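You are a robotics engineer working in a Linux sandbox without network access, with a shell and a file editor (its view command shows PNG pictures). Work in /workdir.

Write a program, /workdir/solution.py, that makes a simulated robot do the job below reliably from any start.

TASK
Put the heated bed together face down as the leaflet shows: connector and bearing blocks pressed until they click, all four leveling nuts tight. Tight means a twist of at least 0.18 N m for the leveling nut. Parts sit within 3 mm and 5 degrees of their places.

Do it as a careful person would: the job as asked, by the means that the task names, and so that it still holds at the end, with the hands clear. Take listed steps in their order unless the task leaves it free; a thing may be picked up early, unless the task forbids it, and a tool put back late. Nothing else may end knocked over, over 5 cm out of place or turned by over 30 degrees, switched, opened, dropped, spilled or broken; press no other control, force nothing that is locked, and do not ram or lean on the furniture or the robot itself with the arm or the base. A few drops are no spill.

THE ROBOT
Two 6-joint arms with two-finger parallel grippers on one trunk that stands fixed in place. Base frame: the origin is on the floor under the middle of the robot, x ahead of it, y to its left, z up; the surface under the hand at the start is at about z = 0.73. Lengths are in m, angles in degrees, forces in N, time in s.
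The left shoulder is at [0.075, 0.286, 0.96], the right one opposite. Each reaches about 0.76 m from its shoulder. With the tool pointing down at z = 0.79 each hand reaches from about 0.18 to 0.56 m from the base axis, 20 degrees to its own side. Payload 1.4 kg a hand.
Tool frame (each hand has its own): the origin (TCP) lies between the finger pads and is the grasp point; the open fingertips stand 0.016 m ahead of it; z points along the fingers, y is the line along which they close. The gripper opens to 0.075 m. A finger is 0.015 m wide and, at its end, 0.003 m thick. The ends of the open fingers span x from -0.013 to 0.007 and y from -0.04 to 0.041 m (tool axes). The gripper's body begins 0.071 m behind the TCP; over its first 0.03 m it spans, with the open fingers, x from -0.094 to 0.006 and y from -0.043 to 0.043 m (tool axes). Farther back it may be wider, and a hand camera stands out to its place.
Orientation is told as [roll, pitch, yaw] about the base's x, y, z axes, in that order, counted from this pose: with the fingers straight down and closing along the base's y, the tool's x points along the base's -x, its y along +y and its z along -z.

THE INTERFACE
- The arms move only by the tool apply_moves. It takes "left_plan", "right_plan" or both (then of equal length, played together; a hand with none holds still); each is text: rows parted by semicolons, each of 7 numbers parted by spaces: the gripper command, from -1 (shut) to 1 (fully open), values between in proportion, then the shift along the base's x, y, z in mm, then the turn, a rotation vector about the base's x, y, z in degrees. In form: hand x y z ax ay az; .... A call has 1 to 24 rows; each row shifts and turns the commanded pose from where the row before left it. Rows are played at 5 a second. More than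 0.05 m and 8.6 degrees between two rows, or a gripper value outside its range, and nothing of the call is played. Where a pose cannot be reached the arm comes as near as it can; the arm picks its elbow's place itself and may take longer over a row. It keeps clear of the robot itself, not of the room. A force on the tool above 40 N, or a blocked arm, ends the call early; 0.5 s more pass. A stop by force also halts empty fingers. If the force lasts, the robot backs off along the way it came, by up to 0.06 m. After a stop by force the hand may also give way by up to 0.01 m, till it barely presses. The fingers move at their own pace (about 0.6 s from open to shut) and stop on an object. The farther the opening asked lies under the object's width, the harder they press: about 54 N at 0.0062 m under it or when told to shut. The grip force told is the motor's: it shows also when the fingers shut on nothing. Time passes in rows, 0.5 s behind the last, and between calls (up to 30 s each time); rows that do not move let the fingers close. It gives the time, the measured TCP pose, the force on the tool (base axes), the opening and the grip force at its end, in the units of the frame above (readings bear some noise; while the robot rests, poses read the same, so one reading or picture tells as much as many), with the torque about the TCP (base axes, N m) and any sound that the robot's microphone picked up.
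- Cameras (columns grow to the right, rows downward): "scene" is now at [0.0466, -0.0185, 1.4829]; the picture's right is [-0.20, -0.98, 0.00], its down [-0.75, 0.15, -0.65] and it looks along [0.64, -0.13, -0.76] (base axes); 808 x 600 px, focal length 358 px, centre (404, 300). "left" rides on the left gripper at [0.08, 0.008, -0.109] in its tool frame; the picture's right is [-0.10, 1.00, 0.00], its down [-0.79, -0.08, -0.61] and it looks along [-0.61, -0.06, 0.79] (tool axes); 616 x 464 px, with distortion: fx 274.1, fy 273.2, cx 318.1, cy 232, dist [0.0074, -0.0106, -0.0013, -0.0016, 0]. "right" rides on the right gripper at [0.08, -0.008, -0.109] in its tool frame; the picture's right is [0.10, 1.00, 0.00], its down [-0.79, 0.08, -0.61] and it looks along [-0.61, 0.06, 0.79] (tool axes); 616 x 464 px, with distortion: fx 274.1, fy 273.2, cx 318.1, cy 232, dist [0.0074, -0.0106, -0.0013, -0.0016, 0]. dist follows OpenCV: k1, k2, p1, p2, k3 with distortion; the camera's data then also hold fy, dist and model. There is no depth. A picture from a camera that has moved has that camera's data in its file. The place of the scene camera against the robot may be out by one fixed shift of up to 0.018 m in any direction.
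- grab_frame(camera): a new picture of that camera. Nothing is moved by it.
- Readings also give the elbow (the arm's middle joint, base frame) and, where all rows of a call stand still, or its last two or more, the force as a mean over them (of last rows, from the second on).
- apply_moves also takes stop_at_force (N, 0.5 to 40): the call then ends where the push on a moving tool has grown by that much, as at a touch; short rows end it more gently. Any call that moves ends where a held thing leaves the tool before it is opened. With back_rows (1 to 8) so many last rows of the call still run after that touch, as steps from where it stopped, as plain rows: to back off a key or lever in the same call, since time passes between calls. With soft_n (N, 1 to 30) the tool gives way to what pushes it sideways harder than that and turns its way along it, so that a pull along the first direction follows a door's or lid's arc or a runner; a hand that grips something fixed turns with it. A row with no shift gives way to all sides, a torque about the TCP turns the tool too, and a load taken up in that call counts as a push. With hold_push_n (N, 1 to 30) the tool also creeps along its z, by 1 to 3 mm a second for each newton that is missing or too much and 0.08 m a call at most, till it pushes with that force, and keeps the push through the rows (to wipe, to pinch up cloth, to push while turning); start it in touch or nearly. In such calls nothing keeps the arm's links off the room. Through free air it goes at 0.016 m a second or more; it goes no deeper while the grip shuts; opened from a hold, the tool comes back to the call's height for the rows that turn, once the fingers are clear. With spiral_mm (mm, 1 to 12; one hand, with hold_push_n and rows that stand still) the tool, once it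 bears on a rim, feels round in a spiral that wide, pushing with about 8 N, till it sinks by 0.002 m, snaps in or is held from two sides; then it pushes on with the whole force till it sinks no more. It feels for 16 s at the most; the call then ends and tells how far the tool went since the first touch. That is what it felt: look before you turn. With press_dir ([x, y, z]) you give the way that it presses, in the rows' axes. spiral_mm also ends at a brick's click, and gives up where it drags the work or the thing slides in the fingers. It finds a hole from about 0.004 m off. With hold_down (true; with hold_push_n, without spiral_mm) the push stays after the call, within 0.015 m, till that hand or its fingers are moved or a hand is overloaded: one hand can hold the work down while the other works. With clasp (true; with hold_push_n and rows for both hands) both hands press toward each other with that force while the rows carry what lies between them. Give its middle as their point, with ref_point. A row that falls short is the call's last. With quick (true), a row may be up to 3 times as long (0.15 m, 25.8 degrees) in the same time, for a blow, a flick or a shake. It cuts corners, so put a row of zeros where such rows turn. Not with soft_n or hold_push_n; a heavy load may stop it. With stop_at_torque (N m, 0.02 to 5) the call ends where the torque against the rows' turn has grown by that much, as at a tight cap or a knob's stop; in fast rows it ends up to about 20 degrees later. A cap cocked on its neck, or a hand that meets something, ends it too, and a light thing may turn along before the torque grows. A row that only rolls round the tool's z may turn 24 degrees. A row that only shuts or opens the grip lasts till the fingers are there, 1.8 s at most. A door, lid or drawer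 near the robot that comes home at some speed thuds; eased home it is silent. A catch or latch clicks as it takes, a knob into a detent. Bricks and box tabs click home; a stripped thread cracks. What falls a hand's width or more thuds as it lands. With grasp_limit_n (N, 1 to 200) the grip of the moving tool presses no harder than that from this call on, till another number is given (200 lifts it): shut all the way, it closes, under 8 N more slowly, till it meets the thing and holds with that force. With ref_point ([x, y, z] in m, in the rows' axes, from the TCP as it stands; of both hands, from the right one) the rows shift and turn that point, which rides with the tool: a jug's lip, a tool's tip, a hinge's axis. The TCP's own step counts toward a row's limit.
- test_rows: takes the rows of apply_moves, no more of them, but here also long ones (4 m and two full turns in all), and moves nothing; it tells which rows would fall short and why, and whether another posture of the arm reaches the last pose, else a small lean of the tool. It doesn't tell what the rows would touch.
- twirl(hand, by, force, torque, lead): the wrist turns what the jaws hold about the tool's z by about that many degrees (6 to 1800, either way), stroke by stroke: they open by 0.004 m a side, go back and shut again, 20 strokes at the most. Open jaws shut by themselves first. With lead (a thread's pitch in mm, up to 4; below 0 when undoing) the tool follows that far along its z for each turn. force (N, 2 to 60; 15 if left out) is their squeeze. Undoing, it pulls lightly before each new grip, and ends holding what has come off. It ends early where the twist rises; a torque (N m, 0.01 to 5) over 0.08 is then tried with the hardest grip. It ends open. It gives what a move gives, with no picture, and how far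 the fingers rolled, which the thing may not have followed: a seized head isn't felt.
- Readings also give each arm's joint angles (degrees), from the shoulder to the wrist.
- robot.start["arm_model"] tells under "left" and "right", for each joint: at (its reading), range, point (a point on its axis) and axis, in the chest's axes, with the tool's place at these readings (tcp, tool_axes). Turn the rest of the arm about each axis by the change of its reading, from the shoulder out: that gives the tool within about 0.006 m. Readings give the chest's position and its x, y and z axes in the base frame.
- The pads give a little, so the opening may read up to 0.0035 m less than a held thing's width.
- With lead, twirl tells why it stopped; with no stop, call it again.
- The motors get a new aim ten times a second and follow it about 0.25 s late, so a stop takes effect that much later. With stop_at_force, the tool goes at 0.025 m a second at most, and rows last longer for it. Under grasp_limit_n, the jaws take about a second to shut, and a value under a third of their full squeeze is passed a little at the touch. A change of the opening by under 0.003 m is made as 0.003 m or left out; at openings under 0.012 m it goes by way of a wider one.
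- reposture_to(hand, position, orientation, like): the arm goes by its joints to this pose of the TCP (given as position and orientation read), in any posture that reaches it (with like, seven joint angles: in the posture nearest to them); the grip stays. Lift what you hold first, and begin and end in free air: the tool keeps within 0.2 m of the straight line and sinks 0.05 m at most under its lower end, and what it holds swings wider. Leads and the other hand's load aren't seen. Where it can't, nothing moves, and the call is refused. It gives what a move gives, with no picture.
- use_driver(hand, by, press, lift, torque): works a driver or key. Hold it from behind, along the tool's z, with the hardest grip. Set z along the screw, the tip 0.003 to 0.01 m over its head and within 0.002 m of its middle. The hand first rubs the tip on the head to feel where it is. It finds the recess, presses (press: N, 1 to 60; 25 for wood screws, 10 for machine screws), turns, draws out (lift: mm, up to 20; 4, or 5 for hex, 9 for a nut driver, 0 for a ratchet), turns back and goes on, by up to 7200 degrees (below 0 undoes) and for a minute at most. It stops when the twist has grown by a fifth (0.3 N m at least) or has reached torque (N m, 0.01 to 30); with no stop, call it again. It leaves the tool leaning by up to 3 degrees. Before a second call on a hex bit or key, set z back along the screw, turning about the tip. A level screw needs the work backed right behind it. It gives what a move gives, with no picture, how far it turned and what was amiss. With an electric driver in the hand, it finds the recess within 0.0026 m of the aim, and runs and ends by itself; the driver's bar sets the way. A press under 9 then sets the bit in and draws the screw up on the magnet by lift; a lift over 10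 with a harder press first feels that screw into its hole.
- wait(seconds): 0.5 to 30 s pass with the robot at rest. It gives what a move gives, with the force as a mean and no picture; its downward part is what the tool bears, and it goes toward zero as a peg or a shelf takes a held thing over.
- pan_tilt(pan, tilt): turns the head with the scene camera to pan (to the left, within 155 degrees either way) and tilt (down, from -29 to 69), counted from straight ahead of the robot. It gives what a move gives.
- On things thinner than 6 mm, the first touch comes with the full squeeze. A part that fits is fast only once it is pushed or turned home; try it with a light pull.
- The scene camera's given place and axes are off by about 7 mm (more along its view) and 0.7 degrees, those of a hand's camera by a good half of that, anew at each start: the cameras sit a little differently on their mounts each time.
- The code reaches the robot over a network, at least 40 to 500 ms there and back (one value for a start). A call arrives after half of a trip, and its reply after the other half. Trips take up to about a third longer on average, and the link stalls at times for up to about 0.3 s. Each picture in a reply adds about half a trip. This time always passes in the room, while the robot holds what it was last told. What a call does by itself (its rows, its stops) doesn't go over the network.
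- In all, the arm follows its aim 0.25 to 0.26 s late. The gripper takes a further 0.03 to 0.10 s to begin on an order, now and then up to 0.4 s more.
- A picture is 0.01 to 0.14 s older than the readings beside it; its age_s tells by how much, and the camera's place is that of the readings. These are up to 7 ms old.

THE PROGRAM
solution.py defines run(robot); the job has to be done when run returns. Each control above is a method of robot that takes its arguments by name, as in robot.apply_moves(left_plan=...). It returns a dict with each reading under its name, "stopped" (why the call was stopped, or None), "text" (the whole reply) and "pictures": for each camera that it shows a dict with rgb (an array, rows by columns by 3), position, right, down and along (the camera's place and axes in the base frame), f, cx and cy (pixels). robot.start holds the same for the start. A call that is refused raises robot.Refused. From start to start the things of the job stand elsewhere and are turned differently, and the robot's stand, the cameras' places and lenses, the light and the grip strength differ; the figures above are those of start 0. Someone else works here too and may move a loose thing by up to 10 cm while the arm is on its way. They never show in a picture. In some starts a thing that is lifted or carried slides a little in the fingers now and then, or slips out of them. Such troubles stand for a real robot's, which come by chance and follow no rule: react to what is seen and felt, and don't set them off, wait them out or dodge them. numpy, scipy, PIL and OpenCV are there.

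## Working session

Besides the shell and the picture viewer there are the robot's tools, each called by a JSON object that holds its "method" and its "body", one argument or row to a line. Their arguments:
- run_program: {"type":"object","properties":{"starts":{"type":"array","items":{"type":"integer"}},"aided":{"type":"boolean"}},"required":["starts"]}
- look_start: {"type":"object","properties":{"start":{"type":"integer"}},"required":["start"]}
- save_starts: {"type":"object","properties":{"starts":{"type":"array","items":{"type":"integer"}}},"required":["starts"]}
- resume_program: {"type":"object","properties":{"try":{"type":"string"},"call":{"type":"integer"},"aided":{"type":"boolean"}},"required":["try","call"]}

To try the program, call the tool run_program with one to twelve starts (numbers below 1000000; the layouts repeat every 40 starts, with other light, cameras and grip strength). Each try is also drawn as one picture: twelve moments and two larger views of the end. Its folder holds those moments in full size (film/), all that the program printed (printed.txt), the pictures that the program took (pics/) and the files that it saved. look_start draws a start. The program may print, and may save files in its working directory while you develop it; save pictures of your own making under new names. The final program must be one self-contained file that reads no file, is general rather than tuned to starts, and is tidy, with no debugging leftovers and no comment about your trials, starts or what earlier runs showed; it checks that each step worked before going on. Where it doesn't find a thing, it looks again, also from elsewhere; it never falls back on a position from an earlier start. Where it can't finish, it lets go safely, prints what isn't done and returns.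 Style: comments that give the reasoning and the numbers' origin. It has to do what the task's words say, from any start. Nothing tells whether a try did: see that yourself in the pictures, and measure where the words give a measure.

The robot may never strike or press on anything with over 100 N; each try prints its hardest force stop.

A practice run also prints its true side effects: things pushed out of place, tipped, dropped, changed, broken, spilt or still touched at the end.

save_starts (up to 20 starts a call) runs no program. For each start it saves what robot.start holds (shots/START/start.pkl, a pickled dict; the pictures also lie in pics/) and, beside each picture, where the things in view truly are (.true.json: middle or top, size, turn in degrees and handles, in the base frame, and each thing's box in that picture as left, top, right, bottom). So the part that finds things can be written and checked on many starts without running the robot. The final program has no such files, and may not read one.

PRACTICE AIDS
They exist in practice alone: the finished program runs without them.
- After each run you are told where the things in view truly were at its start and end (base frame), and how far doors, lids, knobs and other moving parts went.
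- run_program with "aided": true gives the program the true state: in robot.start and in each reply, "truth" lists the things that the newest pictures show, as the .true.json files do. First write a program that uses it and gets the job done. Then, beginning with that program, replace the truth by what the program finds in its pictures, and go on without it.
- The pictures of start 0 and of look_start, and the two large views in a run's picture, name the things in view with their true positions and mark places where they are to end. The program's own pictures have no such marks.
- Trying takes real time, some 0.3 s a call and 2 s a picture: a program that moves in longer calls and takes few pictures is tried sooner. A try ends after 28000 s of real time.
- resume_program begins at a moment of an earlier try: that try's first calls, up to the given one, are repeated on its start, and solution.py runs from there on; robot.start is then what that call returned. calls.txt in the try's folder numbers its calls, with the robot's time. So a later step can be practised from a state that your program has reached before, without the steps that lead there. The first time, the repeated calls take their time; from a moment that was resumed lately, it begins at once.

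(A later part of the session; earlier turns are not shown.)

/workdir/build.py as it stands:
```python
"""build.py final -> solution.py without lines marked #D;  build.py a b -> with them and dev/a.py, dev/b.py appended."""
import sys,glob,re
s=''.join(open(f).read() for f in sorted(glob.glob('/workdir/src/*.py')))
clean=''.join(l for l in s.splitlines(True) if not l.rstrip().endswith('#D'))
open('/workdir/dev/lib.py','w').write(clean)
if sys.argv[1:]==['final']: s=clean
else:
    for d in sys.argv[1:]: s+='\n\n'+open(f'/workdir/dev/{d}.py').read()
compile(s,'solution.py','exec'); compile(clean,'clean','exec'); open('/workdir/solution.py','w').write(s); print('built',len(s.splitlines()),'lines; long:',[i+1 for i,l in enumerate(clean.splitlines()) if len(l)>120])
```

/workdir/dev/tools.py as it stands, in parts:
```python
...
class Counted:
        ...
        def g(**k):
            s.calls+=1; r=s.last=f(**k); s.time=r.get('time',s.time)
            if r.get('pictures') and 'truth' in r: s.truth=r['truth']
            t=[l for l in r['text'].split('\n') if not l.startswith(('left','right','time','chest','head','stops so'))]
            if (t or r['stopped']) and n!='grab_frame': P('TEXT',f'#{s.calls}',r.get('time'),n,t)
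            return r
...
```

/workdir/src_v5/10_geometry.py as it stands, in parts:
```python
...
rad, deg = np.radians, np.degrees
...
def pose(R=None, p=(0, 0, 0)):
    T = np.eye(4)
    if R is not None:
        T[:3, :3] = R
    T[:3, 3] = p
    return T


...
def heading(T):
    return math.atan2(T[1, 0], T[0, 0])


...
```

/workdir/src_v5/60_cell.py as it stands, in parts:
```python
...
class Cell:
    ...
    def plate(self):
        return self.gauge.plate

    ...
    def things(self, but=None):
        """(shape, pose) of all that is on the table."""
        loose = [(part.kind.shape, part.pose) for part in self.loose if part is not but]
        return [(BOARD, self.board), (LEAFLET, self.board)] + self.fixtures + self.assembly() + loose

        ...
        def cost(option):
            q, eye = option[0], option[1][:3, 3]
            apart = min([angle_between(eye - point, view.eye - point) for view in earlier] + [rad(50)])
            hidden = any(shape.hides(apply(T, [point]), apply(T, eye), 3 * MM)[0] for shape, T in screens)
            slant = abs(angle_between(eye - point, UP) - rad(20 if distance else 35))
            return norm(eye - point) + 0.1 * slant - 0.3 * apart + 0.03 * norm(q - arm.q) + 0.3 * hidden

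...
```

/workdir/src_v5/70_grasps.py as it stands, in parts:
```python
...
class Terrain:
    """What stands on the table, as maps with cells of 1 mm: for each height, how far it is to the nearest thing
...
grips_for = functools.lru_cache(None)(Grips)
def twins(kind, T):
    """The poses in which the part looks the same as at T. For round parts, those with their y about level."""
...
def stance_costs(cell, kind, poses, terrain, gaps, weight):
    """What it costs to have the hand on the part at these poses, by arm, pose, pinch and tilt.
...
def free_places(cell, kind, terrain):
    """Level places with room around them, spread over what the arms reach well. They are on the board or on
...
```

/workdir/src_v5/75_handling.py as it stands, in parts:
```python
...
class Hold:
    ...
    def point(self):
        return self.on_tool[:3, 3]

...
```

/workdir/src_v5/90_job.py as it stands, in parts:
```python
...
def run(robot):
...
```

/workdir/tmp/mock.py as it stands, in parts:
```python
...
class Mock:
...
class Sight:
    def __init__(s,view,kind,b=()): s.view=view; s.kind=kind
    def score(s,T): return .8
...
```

```bash
cd /workdir; cat src/40_finding.py; cat dev/tools.py
```

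```text
# ---------------------------------------------------------------------------
# Finding the parts: first as spots in a view from above that is put together
# from several pictures, then exactly, by fitting their edges.
# ---------------------------------------------------------------------------

CELL = 2.5 * MM
MAP_X, MAP_Y = np.meshgrid(np.arange(0.17, 0.84, CELL), np.arange(-0.6, 0.6, CELL), indexing="ij")


def from_above(views, heights, images):
    """Lays images(view), a list of them, onto the table's map and averages over the views, the sharper ones
    counting more. Gives the maps, and where any view saw the table."""
    points = np.stack([MAP_X, MAP_Y, heights + 0 * MAP_X], -1).astype(np.float32)
    total, weights = 0, 0
    for view in views:
        pixels, ray = view.project(points).astype(np.float32), view.eye - points
        distance = np.linalg.norm(ray, axis=-1)
        weight = view.shows(pixels) * (ray[..., 2] / distance) ** 3 / distance
        total = total + np.array([sample(image.astype(np.float32), pixels) for image in images(view)]) * weight
        weights = weights + weight
    return (total / np.maximum(weights, 1e-9)).astype(np.float32), weights > 0.2


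def outline_match(image, shape, turns, band):
    """The pose on the map where the image is highest in a band within the shape's outline and lowest in one
    around it, and that contrast."""
    n = int((shape.radius + band) / CELL) + 2
    best, cells = (-np.inf, None), np.stack(np.mgrid[-n:n + 1, -n:n + 1], -1).reshape(-1, 2) * CELL
    for turn in turns:
        points = np.c_[cells, np.full(len(cells), shape.corners[:, 2].min() + 2 * MM)] @ rot_z(turn)
        inside = (shape.distance(points) < 0).reshape(2 * n + 1, -1).astype(np.uint8)
        square = np.ones((2 * round(band / CELL) + 1,) * 2, np.uint8)
        inner, outer = inside - cv2.erode(inside, square), cv2.dilate(inside, square) - inside
        scores = cv2.filter2D(image, -1, (inner / inner.sum() - outer / outer.sum()).astype(np.float32))
        i = np.unravel_index(scores.argmax(), scores.shape)
        best = max(best, (scores[i], pose(rot_z(turn), (MAP_X[i], MAP_Y[i], BOARD_Z))), key=lambda b: b[0])
    return best[::-1]


def find_board(views):
    (green,), _ = from_above(views, BOARD_Z, lambda view: [ramp(view.greenness(), 0.05, 0.15)])
    T, _ = outline_match(green, BOARD, rad(np.arange(0, 180, 4)), 25 * MM)
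    T, contrast = outline_match(green, BOARD, heading(T) + rad(np.arange(-4, 4.1, 0.4)), 8 * MM)
    if contrast < 0.3:
        raise Trouble("the work board is not to be seen")
    return T if T[0, 1] > 0 else T @ pose(rot_z(np.pi))


def ground(board, points):
    """The height of the board or the table under these points."""
    local = apply(inverse(board), points)
    return np.where((np.abs(local[..., :2]) < BOARD_HALF).all(-1), BOARD_Z, TABLE_Z)


def spots(views, board, kinds):
    """For each kind, the places that have its colour and size, as (strength, point), the clearest first."""
    def images(view):
        red, blue, light = view.colours
        return [view.tint(kind) for kind in kinds] + [ramp(blue + 0.15 * red, 0.1, -0.2) * ramp(red, 0.3, 0.5), light]

    def disc(image, inner, outer):
        distance = np.hypot(*np.mgrid[-16:17, -16:17]) * CELL
        kernel = ((distance >= inner) & (distance < outer)).astype(np.float32)
        return cv2.filter2D(image, -1, kernel / kernel.sum())

    heights = ground(board, np.stack([MAP_X, MAP_Y, 0 * MAP_X], -1)) + 10 * MM
    (*maps, brass, light), seen = from_above(views, heights, images)
    # Just behind the board stands the leaflet, with pictures of all the parts.
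    local = apply(inverse(board), np.stack([MAP_X, MAP_Y, 0 * MAP_X], -1))
    seen &= local[..., 1] < 0.185
    found = {}
    for kind, image in zip(kinds, maps):
        if kind is CARRIAGE:
            T, contrast = outline_match(image * seen, kind.shape, rad(np.arange(0, 180, 5)), 10 * MM)
            found[kind] = [(contrast, T[:3, 3] + 12 * MM * UP)]
            continue
        around = disc(image, 1.3 * kind.spot, 2 * kind.spot)
        strength = disc(image, 0, kind.spot) - 1.5 * around
        if kind is NUT:  # shadows are dark, too, but have no brass in the middle
            strength = (strength + around) * ramp(disc(brass, 0, 7 * MM) - disc(brass, 9 * MM, 16 * MM), -0.03, 0.1)
        if kind is CONNECTOR:  # on the white table only its shading gives it away
            even = cv2.medianBlur(np.clip(light * 100 + 128, 0, 255).astype(np.uint8), 21) / 100 - 1.28
            uneven = np.minimum(np.abs(light - even), 0.3).astype(np.float32)
            shading = disc(uneven, 0, 1.3 * kind.spot) - disc(uneven, 2 * kind.spot, 3 * kind.spot)
            strength = np.maximum(strength, 4 * shading * ramp(disc(image, 0, 1.5 * kind.spot), 0.5, 0.8))
        strength = strength * seen
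        peaks = np.argwhere((strength >= cv2.dilate(strength, np.ones((11, 11)))) & (strength > 0.08))
        found[kind] = sorted(((strength[i, j], np.array([MAP_X[i, j], MAP_Y[i, j], heights[i, j]])) for i, j in peaks),
                             key=lambda spot: -spot[0])
    return found


class Sight:
    """One picture, prepared for fitting one kind of part. blockers: (shape, pose) of what may hide it."""

    def __init__(self, view, kind, blockers=()):
        self.view, self.shape, self.blockers = view, kind.shape, blockers
        self.tint = view.tint(kind, 0.8).astype(np.float32)
        self.near_tint = 0.3 + 0.7 * cv2.dilate(self.tint, np.ones((5, 5)))
        smooth = blurred(view.rgb, 0.6)
        self.slopes = [cv2.Sobel(smooth, -1, dx, 1 - dx, scale=1 / 8) for dx in (1, 0)]

    def edges(self, T):
        """The edge points in sight, with their pixels and normals; and which lie on the outline, where the
        normal points outwards."""
        view, eye = self.view, apply(inverse(T), self.view.eye)
        points, tangents = self.shape.edges(eye)
        world = apply(T, points)
        pixels = view.project(world)
        keep = view.shows(pixels)
        if view.hand is not None:  # what stands out before the fingers is not hidden by them
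            on_tool = apply(inverse(view.tool), world)
            keep |= (on_tool[:, 0] > 8 * MM) & (np.linalg.norm(on_tool, axis=1) < 50 * MM)
        keep &= ~self.shape.hides(points, eye, -0.15 * MM)
        for shape, place in self.blockers:
            keep &= ~shape.hides(apply(inverse(place), world), apply(inverse(place), view.eye), -0.3 * MM)
        # Points that crowd together in the picture would count the same evidence many times.
        keep = np.flatnonzero(keep)
        keep = keep[np.unique(np.floor(pixels[keep] / 2) @ (1, 1024), return_index=True)[1]]
        keep.sort()
        points, tangents, pixels = points[keep], tangents[keep], pixels[keep]
        rays = unit(points - eye)
        sideways = unit(np.cross(rays, tangents))
        normals = unit(view.project(apply(T, points + 0.1 * MM * tangents)) - pixels) @ [[0, -1], [1, 0]]
        normals *= np.sign(((view.project(apply(T, points + 0.1 * MM * sideways)) - pixels) * normals).sum(1))[:, None]
        left, right = (self.shape.hides(points + s * MM * sideways + 0.2 * rays, eye, 0) for s in (1, -1))
        normals[left & ~right] *= -1
        return points, pixels, normals, left != right

    def crossing(self, pixels, normals):
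        """How strongly the colour changes across these edges and not along them, 0 to 1."""
        gx, gy = (sample(slope, pixels) for slope in self.slopes)
        nx, ny = normals[..., :1], normals[..., 1:]
        across, along = np.linalg.norm(gx * nx + gy * ny, axis=-1), np.linalg.norm(gx * ny - gy * nx, axis=-1)
        return np.maximum(across - along, 0) / (across + 12) * sample(self.near_tint, pixels)

    def match(self, T, shifts):
        """How well the part at T fits the picture for each of these shifts in pixels, about 0 to 1."""
        _, pixels, normals, outline = self.edges(T)
        if outline.sum() < 8:
            return np.zeros(len(shifts))
        if len(shifts) > 1:
            pixels, normals, outline = (a[::len(a) // 70 + 1] for a in (pixels, normals, outline))
        at = pixels + shifts[:, None]
        inside, outside = (sample(self.tint, (at + s * normals)[:, outline]) for s in (-2.5, 2.5))
        return self.crossing(at, normals).mean(1) + 0.3 * (inside - 0.7 * outside).mean(1)

    def score(self, T):
        return self.match(T, np.zeros((1, 2)))[0]

    def edge_points(self, T, reach):
        """For each edge point, the clearest change of colour within reach pixels; as a group for fit_pose."""
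        points, pixels, normals, _ = self.edges(T)
        s = np.arange(-reach - 0.75, reach + 0.76, 0.25)
        at = pixels[:, None] + normals[:, None] * s[:, None]
        profiles = sample(self.view.rgb, at, cv2.INTER_CUBIC)
        slope = np.linalg.norm(profiles[:, 4:] - profiles[:, :-4], axis=2)
        a, b, c = slope[:, :-2], slope[:, 1:-1], slope[:, 2:]
        worth = ((b >= a) & (b > c) & (b > 7)) * np.sqrt(b) * np.exp(-(s[3:-3] / reach) ** 2)
        worth = worth * sample(self.near_tint, at[:, 3:-3])
        pick = np.arange(len(points)), worth.argmax(1)
        offset = s[3:-3][pick[1]] + 0.125 * (a - c)[pick] / np.minimum((a - 2 * b + c)[pick], -1e-6)
        found = worth[pick] > 0
        targets = pixels + normals * offset[:, None]
        return self.view, inverse(self.view.pose), points[found], targets[found], normals[found]


def refine(sights, expected, doubt, start=None, reaches=(4, 3, 2, 1.5, 1.5)):
    """The pose that fits the edges best, given its expected value and covariance (about the part's middle);
    and how well it fits."""
    middle = pose(p=sights[0].shape.centre)
    step = np.zeros(6) if start is None else difference(start @ middle, expected @ middle)
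    for reach in reaches:
        T = moved(expected @ middle, step) @ inverse(middle)
        groups = [sight.edge_points(T, reach) for sight in sights]
        groups = [(view, into, points - middle[:3, 3], *rest) for view, into, points, *rest in groups]
        step, _, _ = fit_pose(expected @ middle, doubt, step, groups, reach / 3, rounds=2)
    T = moved(expected @ middle, step) @ inverse(middle)
    return T, np.mean([sight.score(T) for sight in sights])


def spread(shift, turn, axes=np.eye(3), lever=np.zeros(3)):
    """A pose's covariance from its doubts along and about these axes, in mm and degrees.
    lever: from the point about which the thing turns to its middle."""
    A = np.kron(np.eye(2), axes)
    A[:3, 3:] = np.cross(axes.T, lever).T
    return A @ np.diag(np.r_[np.multiply(shift, (MM,) * 3), rad(np.multiply(turn, (1,) * 3))] ** 2) @ A.T


def likely_poses(sights, turns, point, reach, count):
    """Tries the part in each of these turns within reach of the point. Gives the best few poses."""
    centre, tried = sights[0].shape.centre, []
    for R in turns:
        T, score = pose(R, point - R @ centre), 0
        normal, wanted = np.diag([1e-3, 1e-3, 0.02]), np.zeros(3)  # with one picture, the height stays
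        for sight in sights:
            size = sight.view.pixel_size(point)
            steps = np.arange(-reach / size, reach / size + 1, 2)
            shifts = np.stack(np.meshgrid(steps, steps), -1).reshape(-1, 2)
            scores = sight.match(T, shifts)
            score += scores.max()
            J = (sight.view.project(point + MM * np.eye(3)) - sight.view.project(point)).T / MM * size
            normal, wanted = normal + J.T @ J, wanted + J.T @ shifts[scores.argmax()] * size
        tried.append((score, shifted(T, np.linalg.solve(normal, wanted))))
    best = []
    for _, T in sorted(tried, key=lambda t: -t[0]):
        if len(best) < count and all(norm(difference(T, other)[3:]) > rad(16) for other in best):
            best.append(T)
    return best


def board_edge(board, point):
    """How far the point lies outside the board's nearest edge, and that edge's outward direction."""
    local = apply(inverse(board), point)[:2]
    beyond = np.abs(local) - BOARD_HALF
    axis = beyond.argmax()
    return beyond[axis], board[:3, axis] * np.sign(local[axis])


def laid_flat(kind, T):
    """T turned about the part's middle into the rest that it is within 7 degrees of; None if there is none."""
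    for rest in kind.rests:
        up = T[:3, :3] @ rest[2]
        if not kind.period and abs(rest[2, 2]) < 0.5:  # a round part may lie on any line of its side
            up = unit(UP - T[:3, 2] * T[2, 2])
        if angle_between(up, UP) < rad(7):
            return turned(T, turn_onto(up, UP), apply(T, kind.shape.centre))
    return None


def headings(kind, rest, step):
    """The turns about the vertical that make a difference to a part that lies this way."""
    span = kind.period if abs(rest[2, 2]) > 0.99 else np.pi if kind in (SHORT_SPACER, TALL_SPACER) else 2 * np.pi
    return np.arange(0, max(span - 1e-6, 1e-6), step)


def sunk(kind, T, board):
    """Whether the part would stick in the board or the table, by more than both are known to."""
    points = apply(T, kind.shape.points)
    inside = (np.abs(apply(inverse(board), points)[:, :2]) < BOARD_HALF - 6 * MM).all(1)
    return (points[:, 2] < np.where(inside, BOARD_Z, TABLE_Z) - 4 * MM).any()


def fit_part(kind, views, board, point, blockers, thorough):
    """The pose of a part that lies near the point, and how well that fits the pictures. Parts lie flat or lean
    on the board's edge; thorough also tries further from the point, and leaning any way."""
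    sights, leans = [Sight(view, kind, blockers) for view in views], [np.eye(3)]
    beyond, outward = board_edge(board, point)
    if thorough:
        leans += [rot(rot_z(a)[0] * rad(27)) for a in rad(np.arange(0, 360, 72))]
    elif abs(beyond) < kind.shape.radius + 6 * MM and kind is not CARRIAGE:
        leans += [rot(np.cross(UP, outward) * rad(lean)) for lean in (18, 36)]
    step, fits = min(rad(15), 4 * MM / kind.shape.radius) * (1.5 if thorough else 1), []
    for rests in (kind.rests[:1], kind.rests[1:]):  # the other rests are tried unless upright fits beyond doubt
        turns = [lean @ rot_z(turn) @ rest for rest in rests for turn in headings(kind, rest, step) for lean in leans]
        if turns and not any(score > 0.8 for _, score in fits):
            starts = likely_poses(sights, turns, point, (22 if thorough else 11) * MM, 5)
            for T, score in (refine(sights, start, spread(4, 12)) for start in starts):
                # From most sides a block or nut looks the same upside down, which is by far the rarer way to lie.
                fits.append((T, score * (0.6 if sunk(kind, T, board) else 0.85 if T[2, 2] < -0.7 else 1)))
    T, score = max(fits, key=lambda fit: fit[1])
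    flat = laid_flat(kind, T)
    if flat is None:
        return T, score
    # What all but lies flat does lie flat, and then the fit has only three unknowns.
    sink = ground(board, apply(flat, kind.shape.centre)) - lowest(kind, flat)
    flat = shifted(flat, sink * UP * (abs(sink) < 2.5 * MM))
    level = refine(sights, flat, spread((2, 2, 0.7), (0.3, 0.3, 5)), reaches=(2, 1.5, 1.5))
    return level if level[1] > 0.85 * score else (T, score)
# ---- development helpers (not part of the final program)
import pickle,time,os,sys,traceback
np.set_printoptions(precision=1,suppress=True,linewidth=250)
KEY={RELIEF:'relief',CONNECTOR:'connector',SHORT_SPACER:'short',TALL_SPACER:'tall',CARRIAGE:'carriage',BLOCK:'block',NUT:'nut'}
LOG={}; ROBOT=[None]; TRUE={}
def P(*a,file='log'):
    if file not in LOG: LOG[file]=open(file+'.txt','a')
    print(*[round(float(x),2) if isinstance(x,(float,np.floating)) else x for x in a],file=LOG[file],flush=True)
def mmdeg(d): return np.r_[d[:3]*1e3,deg(d[3:])]
def where(e): return ' '.join(f.name for f in traceback.extract_tb(e.__traceback__))
def crop(v,p,size=.08,out=130):
    w=max(int(size/v.pixel_size(p)),8); c=v.project(p)
    return cv2.resize(cv2.getRectSubPix(v.rgb,(w,w),tuple(np.clip(c,0,[615,463]))),(out,out),interpolation=cv2.INTER_CUBIC).clip(0,255)[...,::-1].astype(np.uint8).copy(),c,out/w
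NSHOT=[0]
def shot(v,kind,T,name,size=None,out=260):
    im,c,s=crop(v,apply(T,kind.shape.centre),size or max(.06,kind.shape.radius*2.6),out)
    for u in (Sight(v,kind).edges(T)[1]-c)*s+(out-1)/2: cv2.circle(im,tuple((u*16).round().astype(int)),8,(0,255,255),-1,cv2.LINE_AA,4)
    n=getattr(v,'call',0); NSHOT[0]+=1
    pickle.dump((n,name,kind.name,T,v.pose,None if v.hand is None else v.tool,getattr(v,'opening',None),getattr(getattr(v,'arm',None),'side',None)),open('looks.pkl','ab'))
    cv2.putText(im,f'{n} {name}',(2,12),0,.45,(255,255,255)); os.makedirs('s',exist_ok=True); cv2.imwrite(f's/{n:04d}_{NSHOT[0]%100:02d}.jpg',im)
def truth_gap(cell,part):
    r=ROBOT[0]; tag=f'#{r.calls}' if r else ''
    tr=[t for t in (r.truth if r else []) if 'size' in t]
    for t in tr:
        if t['name']=='heated bed plate': TRUE['W']=pose(rot_z(rad(t['yaw'])),(*t['centre'][:2],PLATE_Z))
    tr=[t for t in tr if KEY[part.kind] in t['name']]
    if not tr or 'W' not in TRUE: return tag
    T=TRUE['W']@inverse(cell.plate)@part.pose; c=apply(T,part.kind.shape.centre); t=min(tr,key=lambda t:norm(c-t['centre']))
    per=deg(part.kind.period) or 1
    return f"{tag} TRUE-mine {(t['centre']-c)*1e3} tilt {t['tilt']} yaw {(t['yaw']-deg(heading(T))+per/2)%per-per/2:.0f}"
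class Counted:
    def __init__(s,robot): s._r=robot; s.calls=0; s.start=s.start0=robot.start; s.Refused=robot.Refused; s.last=None; s.truth=[]; s.time=0
    def __getattr__(s,n):
        f=getattr(s._r,n)
        def g(**k):
            s.calls+=1; r=s.last=f(**k); s.time=r.get('time',s.time)
            if r.get('pictures') and 'truth' in r: s.truth=r['truth']
            t=[l for l in r['text'].split('\n') if not l.startswith(('left','right','time','chest','head','stops so'))]
            if (t or r['stopped']) and n!='grab_frame': P('TEXT',f'#{s.calls}',r.get('time'),n,t)
            return r
        return g
def named(): return {**{k.name:k for k in KINDS},**{'shape '+k.name:k.shape for k in KINDS},'rails':RAILS}
class Pk(pickle.Pickler):
    def persistent_id(s,o):
        if isinstance(o,Counted): return 'robot'
        if isinstance(o,(Kind,Shape)): return next((n for n,k in named().items() if k is o),None)
        if isinstance(o,type) and globals().get(o.__name__) is o: return 'class '+o.__name__
    def reducer_override(s,o):
        if globals().get(type(o).__name__) is type(o) and not isinstance(o,type):
            import copyreg; return copyreg._reconstructor,(type(o),object,None),o.__dict__
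        return NotImplemented
def save(robot,obj,name):
    with open(f'{name}.pkl','wb') as f: Pk(f).dump((robot.calls,robot.start0,obj))
    P('SAVED',name,'call',robot.calls,'cpu',time.process_time())
def checkpoint(cell,name): save(cell.robot,cell,f'c{name}_{cell.robot.calls}')
def restore(robot,path):
    class U(pickle.Unpickler):
        def persistent_load(s,i):
            if i=='robot': return robot
            if i.startswith('class '): return globals()[i[6:]]
            return named()[i]
    n,st,obj=U(open(path,'rb')).load()
    if robot is not None: robot.calls=n; robot.start=robot.start0=st
    return obj
def sighted(h,d):
    s=unit((h.pose[:3,3]-h.arm.camera()[:3,3])*(1,1,0)); A=np.array([s,np.cross(UP,s),UP]); return mmdeg(np.r_[A@d[:3],A@d[3:]])
def counted(robot):
    snap=Cell.snap
    def s2(c,arm):
        v=snap(c,arm); v.call=c.robot.calls; return v
    Cell.snap=s2; ROBOT[0]=Counted(robot); return ROBOT[0]
```

```bash
cd /workdir; sed -i 's/def __init__(s,view,kind,b=()): s.view=view; s.kind=kind/def __init__(s,view,kind,b=()): s.view=view; s.kind=kind; s.shape=kind.shape/' tmp/mock.py
export OMP_NUM_THREADS=1; (timeout 250 python3 -u tmp/mock.py 39 4 > tmp/mock1.txt 2>&1 &) ; timeout 250 python3 -u tmp/mock.py 21 9; sleep 5; cat tmp/mock1.txt; cat tmp/t43.py
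```

```text
The heated bed is together.
21 DRAG relil2 conn~r8 connr2 shorl1 talll1 talll1 talll2 carrl1 blocr1 blocr1 nutr1 [r12/180] nutr2 [l17/180] nutr2 [l17/170] nutr2 [r17/170] | 2172s calls 970 pics 214 cpu 20
Stopped, because the connector cannot be got into a grip that suits its place.
Not done: 1 x connector, 1 x short spacer, 3 x tall spacer, 1 x carriage, 2 x bearing block, 4 x leveling nut.
9 (+nut) aside aside aside aside DRAG reli~l6 relir3 conn~r12 nut~l3 nut~l3 nut~l3 nut~l3 nut~r3 
   TROUBLE(the connector cannot be got into a grip that suits its place; assemble do mount) tall~l2 tall~l2 tall~l2 tall~l2 tall~l2 tall~l2 
   TROUBLE(the connector cannot be got into a grip that suits its place; assemble do mount) tall~l2 tall~l2 tall~l2 tall~l2 tall~l2 tall~l2 
   TROUBLE(the connector cannot be got into a grip that suits its place; assemble do mount) tall~l2 tall~l2 tall~l2 tall~l2 tall~l2 tall~l2 
   TROUBLE(the connector cannot be got into a grip that suits its place; assemble do mount) tall~l2 tall~l2 tall~l2 tall~l2 tall~l2 tall~l2 
   TROUBLE(the connector cannot be got into a grip that suits its place; assemble do mount) tall~l2 tall~l2 tall~l2 tall~l2 tall~l2 tall~l2 
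   TROUBLE(the connector cannot be got into a grip that suits its place; assemble do mount) tall~l2 tall~l2 tall~l2 tall~l2 tall~l2 tall~l2 
   TROUBLE(the connector cannot be got into a grip that suits its place; assemble do mount) | 3231s calls 1481 pics 483 cpu 184
The heated bed is together.
39 aside DRAG relil3 conn~l8 connr2 shorl2 tallr1 talll1 talll1 carrl1 blocr1 blocr1 nutl1 [l17/160] nutl3 
   HIT(-1 row 0/24 at [439.   50.5 769.3] ['take', 'take', 'hover_over']) [r12/180] nutr1 [r17/180] nutr1 [l17/180] | 2266s calls 1006 pics 217 cpu 25
The heated bed is together.
4 aside DRAG relil5 conn~r9 connr2 shorl1 talll1 talll1 tall~l7 tallr1 carrl1 blocl1 blocr1 nutl2 [l17/180] nutr1 [r12/180] nutr1 [r12/180] nutr1 [l12/180] | 2317s calls 1030 pics 226 cpu 27
import sys; sys.argv=sys.argv[:1]
exec(open('/workdir/tmp/plan.py').read().split("if __name__")[0])
np.set_printoptions(precision=1)
for n,k,xy in [(28,SHORT_SPACER,(206,263)),(30,RELIEF,(281,241)),(19,TALL_SPACER,(332,321)),(19,CONNECTOR,(325,-226)),(25,NUT,(676,49))]:
    c=layout(n); p=min((p for p in c.loose if p.kind is k),key=lambda p:norm(p.centre[:2]*1e3-xy)); g=grips_for(k); terr=Terrain(c.things())
    lib.ARM_STAND,old=Shape([(0,60,-450,450,880,910)],step=100),lib.ARM_STAND; t2=Terrain(c.things()); lib.ARM_STAND=old
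    rows=[]
    for T0 in twins(k,p.pose):
        for i in range(len(g.tool)):
            T=T0@g.tool[i]; ok=(T[:,2,2]<-.55)&np.isfinite(g.cost[i]); T=T[ok]
            if not len(T): continue
            for a in c.arms.values():
                pc=posture_costs(a,T); r=np.max([terr.room(T,g.width[i]+x) for x in (.008,.014,.022)],0); r2=np.max([t2.room(T,g.width[i]+x) for x in (.008,.014,.022)],0)
                rows+=[(r[j]*1e3,r2[j]*1e3,pc[j],a.side,i,deg(angle_between(T[j,:3,2],-UP)),deg(a.joints(T[j])),hand_points(T[j],.03)[:,0].min()*1e3) for j in range(len(T)) if np.isfinite(pc[j])]
    print(n,k.name,len(rows))
    for r in sorted(rows,key=lambda r:-r[0]-.3*r[1])[:5]: print('  ',*[round(float(x),1) if isinstance(x,float) else x for x in r])
    for r in sorted(rows,key=lambda r:-r[7])[:3]: print('  x',*[round(float(x),1) if isinstance(x,float) else x for x in r])
```

```bash
cd /workdir; export OMP_NUM_THREADS=1; V=1 timeout 60 python3 -u tmp/mock.py 9 | grep -E "=====|set|drag|better|TROUBLE" | head -30; python3 build.py final >/dev/null; timeout 200 python3 -u tmp/plan.py 9
```

```text
better place 79.74 7.31 [ 659. -107.  748.] [-152.8 -157.6    0.     0.     0.     7.5]
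===== aside bearing block 2.11 right [359.4 -82.  730. ]
  set [-1.8 -1.7 -3.4 -0.2  0.8 -0.1]
===== aside leveling nut 2.56 right [352.   68.2 730. ]
  set [-1.8 -2.8 -6.2 -0.5  0.7 -0. ]
===== aside leveling nut 2.58 right [ 367.3 -202.1  730. ]
  set [-2.8 -1.2 -3.1 -0.   0.9 -0.1]
===== aside leveling nut 2.56 right [ 364.5 -362.1  730. ]
  set [-2.7  0.6 -2.9  0.   0.8  0.3]
better place 79.74 4.51 [ 659. -107.  748.] [-152.8 -157.6    0.     0.     0.     7.5]
drag -0.62 right 1 [ 53.4 -57.8  24.1] 32.0
  dragged 4.5 [0, 0, 0] [-5.6 -5.4  0.   0.   0.   0.1]
better place 2.09 2.09 [ 500.6 -270.   748. ] None
===== 327.2 strain relief  cost 5.66 left from [532.  43. 748.] 0.0 to [ 385.9 -161.2  730. ] 0.0 tilts 18.0 18.0 [22.  26.6 18.9] 16.9 [-52.  69.  51.  43.  -3.  -7.]
  set [-1.4  2.5 -7.6  0.4  0.8 -0.7]
===== 499.0 strain relief final cost 2.35 right from [ 387.3 -140.1  736.5] 0.0 to [ 557.9 -217.3  748. ] 0.0 tilts 12.0 12.0 [22.  20.6 19.2] 16.9 [ 6. 69. 45. 54. -2. -9.]
===== 550.8 connector  cost 11.63 right from [485. -31. 748.] 90.0 to [349.3 189.5 736. ] 90.0 tilts 30.0 30.0 [ -0.  -12.5   8.3] 18.0 [59. 66. 60. 25.  1.  0.]
  set [-1.4 -3.3 -8.9 -0.7  0.8  0.7]
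===== 597.2 leveling nut  cost 2.55 left from [350.3  65.4 736.2] 0.0 to [351.8  58.2 730. ] 0.0 tilts 12.0 12.0 [-2.4  0.  18.9] 38.0 [-40.  40. 108.  21.  -2.  -5.]
  set [-1.9  2.1 -4.5  0.3  0.8  0.2]
===== 637.6 leveling nut  cost 2.55 left from [350.   60.2 736.2] 0.0 to [351.8  58.2 730. ] 0.0 tilts 12.0 12.0 [-2.4  0.  18.9] 38.0 [-40.  40. 108.  21.  -2.  -5.]
  set [-2.7  2.7 -4.9  0.6  0.8  0.1]
===== 676.4 leveling nut  cost 2.56 left from [349.2  60.8 736.2] 0.0 to [473.7 166.1 742. ] 0.0 tilts 18.0 18.0 [-3.6  0.  18.6] 38.0 [-18.  43.  99.  21.   1.   3.]
  set [-3.   0.9 -5.3  0.4  0.8 -0.1]
===== 714.4 leveling nut  cost 2.55 left from [470.8 166.9 748.2] 0.0 to [473.7 166.1 742. ] 0.0 tilts 18.0 18.0 [-3.6  0.  18.6] 38.0 [-18.  43.  99.  21.   1.   3.]
  set [-2.9  0.9 -5.6  0.4  0.8 -0.1]
===== 751.0 leveling nut  cost 2.55 left from [470.9 166.9 748.2] 0.0 to [473.7 166.1 742. ] 0.0 tilts 18.0 18.0 [-3.6  0.  18.6] 38.0 [-18.  43.  99.  21.   1.   3.]
  set [-2.4  0.8 -5.4  0.4  0.7 -0.1]
TROUBLE the connector cannot be got into a grip that suits its place 787.4 assemble do mount
===== 940.6 leveling nut  cost 2.55 left from [471.4 166.8 748.2] 0.0 to [473.7 166.1 742. ] 0.0 tilts 18.0 18.0 [-3.6  0.  18.6] 38.0 [-18.  43.  99.  21.   1.   3.]
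9 aside:block:2.1 aside:nut:2.6 aside:nut:2.6 MOVE [ 659. -107.]->[ 506. -265.] 8deg aw 79.7->2.5 aw 2.5 | reli:l5.9>r2.5>t18 conn:r11.5>r2.0>t18 shor:r1.9>t12 tall:r2.4>t42 tall:l3.3>r1.1>t6 tall:r7.3>r1.1>t6 carr:r5.4>t48 bloc:r1.4>t30 bloc:r1.2>t12 nut:r1.2>t18>[r17/150] nut:r1.2>t18>[r17/160] nut:r1.1>t18>[r12/180] nut:NONE>[r17/170] 18s
```

```bash
cd /workdir; export OMP_NUM_THREADS=1; cat > tmp/t70.py <<'E'
import sys; sys.argv=sys.argv[:1]
exec(open('/workdir/tmp/mock.py').read().split("if __name__")[0])
np.set_printoptions(precision=1,suppress=True)
_nc=next_carry
class Stop(BaseException): pass
def next_carry(cell,part,goals=None,**k):
    try: return _nc(cell,part,goals,**k)
    except Trouble:
        global C,PP,G; C,PP,G=cell,part,goals; raise Stop
r=ROBOT[0]=Mock(9); r.n=9
try: run(r)
except Stop: pass
print(PP.kind.name,PP.pose.round(3),PP.centre*1e3)
for p in C.loose: print(p.kind.name,p.centre*1e3)
print(C.board[:3,3],deg(heading(C.board)),C.plate[:3,3],deg(heading(C.plate)))
k=PP.kind; g=grips_for(k)
takes=stance_costs(C,k,twins(k,PP.pose),Terrain(C.things()),(4,7,11),.4)
print('takes',np.isfinite(takes).sum((1,2,3)),takes.min((1,2,3)))
t=Terrain(C.things(PP)); fin=stance_costs(C,k,G,t,(2,),1.)
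print('finals',np.isfinite(fin).sum((1,2,3)),fin.min((1,2,3)))
print([p*1e3 for p in free_places(C,k,t)])
for i in range(len(g.tool)): print(i,g.width[i],g.point[i]*1e3,deg(g.TILTS[np.isfinite(fin[1,:,i]).any(0)&np.isfinite(g.cost[i])]).round(),'take',[deg(g.TILTS[np.isfinite(takes[a,:,i]).any(0)&np.isfinite(g.cost[i])]).round() for a in (0,1)])
E
timeout 100 python3 -u tmp/t70.py
```

```text
connector [[ 0.9 -0.5  0.   0.4]
 [-0.5 -0.9  0.   0.2]
 [-0.  -0.  -1.   0.8]
 [ 0.   0.   0.   1. ]] [352.8 194.9 740. ]
tall spacer [497. 240. 751.]
tall spacer [432.  55. 738.]
short spacer [381.  -3. 736.]
tall spacer [561. 116. 751.]
carriage [656. 108. 756.]
bearing block [ 642. -342.  754.]
leveling nut [ 471. -403.  748.]
bearing block [357.7 -83.7 742.5]
leveling nut [350.3  65.4 736.2]
leveling nut [ 364.6 -203.3  736.2]
leveling nut [ 361.9 -361.5  736.2]
connector [352.8 194.9 740. ]
[ 0.6 -0.1  0.7] -91.0 [ 0.5 -0.3  0.7] -92.38262978794893
takes [88  0] [0.2 inf]
finals [ 0 40] [inf 0.2]
[array([354.3, 198.1, 730. ]), array([350.3, -31.8, 730. ]), array([ 345.9, -281.8,  730. ]), array([363.4, 148. , 730. ]), array([375. , 237.8, 730. ]), array([ 365.9, -282.1,  730. ]), array([473.9, 176.1, 742. ]), array([469.4, -83.9, 742. ]), array([ 468.7, -123.9,  742. ])]
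0 0.012 [ 0.  0. 15.] [  0.   6.  12.  18. 348. 354.] take [array([174., 180., 186., 192.]), array([], dtype=float64)]
1 0.012 [ 0.  0. 15.] [0.] take [array([], dtype=float64), array([], dtype=float64)]
2 0.012 [ 0.  0. 15.] [] take [array([], dtype=float64), array([], dtype=float64)]
3 0.012 [ 0.  0. 15.] [] take [array([], dtype=float64), array([], dtype=float64)]
4 0.012 [ 0.  0. 15.] [  0.   6.  12.  18. 348. 354.] take [array([174., 180., 186., 192.]), array([], dtype=float64)]
5 0.012 [ 0.  0. 15.] [0.] take [array([], dtype=float64), array([], dtype=float64)]
6 0.012 [ 0.  0. 15.] [] take [array([], dtype=float64), array([], dtype=float64)]
7 0.012 [ 0.  0. 15.] [] take [array([], dtype=float64), array([], dtype=float64)]
8 0.018000000000000002 [ 0.  0. 15.] [ 6. 12. 18.] take [array([174., 180., 186., 192.]), array([], dtype=float64)]
9 0.018000000000000002 [ 0.  0. 15.] [] take [array([], dtype=float64), array([], dtype=float64)]
10 0.018000000000000002 [ 0.  0. 15.] [] take [array([], dtype=float64), array([], dtype=float64)]
11 0.018000000000000002 [ 0.  0. 15.] [] take [array([], dtype=float64), array([], dtype=float64)]
12 0.018000000000000002 [ 0.  0. 15.] [ 6. 12. 18.] take [array([174., 180., 186., 192.]), array([], dtype=float64)]
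13 0.018000000000000002 [ 0.  0. 15.] [] take [array([], dtype=float64), array([], dtype=float64)]
14 0.018000000000000002 [ 0.  0. 15.] [] take [array([], dtype=float64), array([], dtype=float64)]
15 0.018000000000000002 [ 0.  0. 15.] [] take [array([], dtype=float64), array([], dtype=float64)]
16 0.018000000000000002 [ 0.  -2.5 14. ] [ 6. 12.] take [array([162., 168., 174., 180., 186., 192., 198.]), array([], dtype=float64)]
17 0.018000000000000002 [ 0.  -2.5 14. ] [] take [array([180.]), array([], dtype=float64)]
18 0.018000000000000002 [ 0.  -2.5 14. ] [] take [array([], dtype=float64), array([], dtype=float64)]
19 0.018000000000000002 [ 0.  -2.5 14. ] [] take [array([], dtype=float64), array([], dtype=float64)]
20 0.018000000000000002 [ 0.  -2.5 14. ] [ 6. 12.] take [array([162., 168., 174., 180., 186., 192., 198.]), array([], dtype=float64)]
21 0.018000000000000002 [ 0.  -2.5 14. ] [] take [array([180.]), array([], dtype=float64)]
22 0.018000000000000002 [ 0.  -2.5 14. ] [] take [array([], dtype=float64), array([], dtype=float64)]
23 0.018000000000000002 [ 0.  -2.5 14. ] [] take [array([], dtype=float64), array([], dtype=float64)]
24 0.018000000000000002 [ 0.   2.5 14. ] [ 6. 12.] take [array([162., 168., 174., 180., 186., 192., 198.]), array([], dtype=float64)]
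25 0.018000000000000002 [ 0.   2.5 14. ] [] take [array([180.]), array([], dtype=float64)]
26 0.018000000000000002 [ 0.   2.5 14. ] [] take [array([], dtype=float64), array([], dtype=float64)]
27 0.018000000000000002 [ 0.   2.5 14. ] [] take [array([], dtype=float64), array([], dtype=float64)]
28 0.018000000000000002 [ 0.   2.5 14. ] [ 6. 12.] take [array([162., 168., 174., 180., 186., 192., 198.]), array([], dtype=float64)]
29 0.018000000000000002 [ 0.   2.5 14. ] [] take [array([180.]), array([], dtype=float64)]
30 0.018000000000000002 [ 0.   2.5 14. ] [] take [array([], dtype=float64), array([], dtype=float64)]
31 0.018000000000000002 [ 0.   2.5 14. ] [] take [array([], dtype=float64), array([], dtype=float64)]
```

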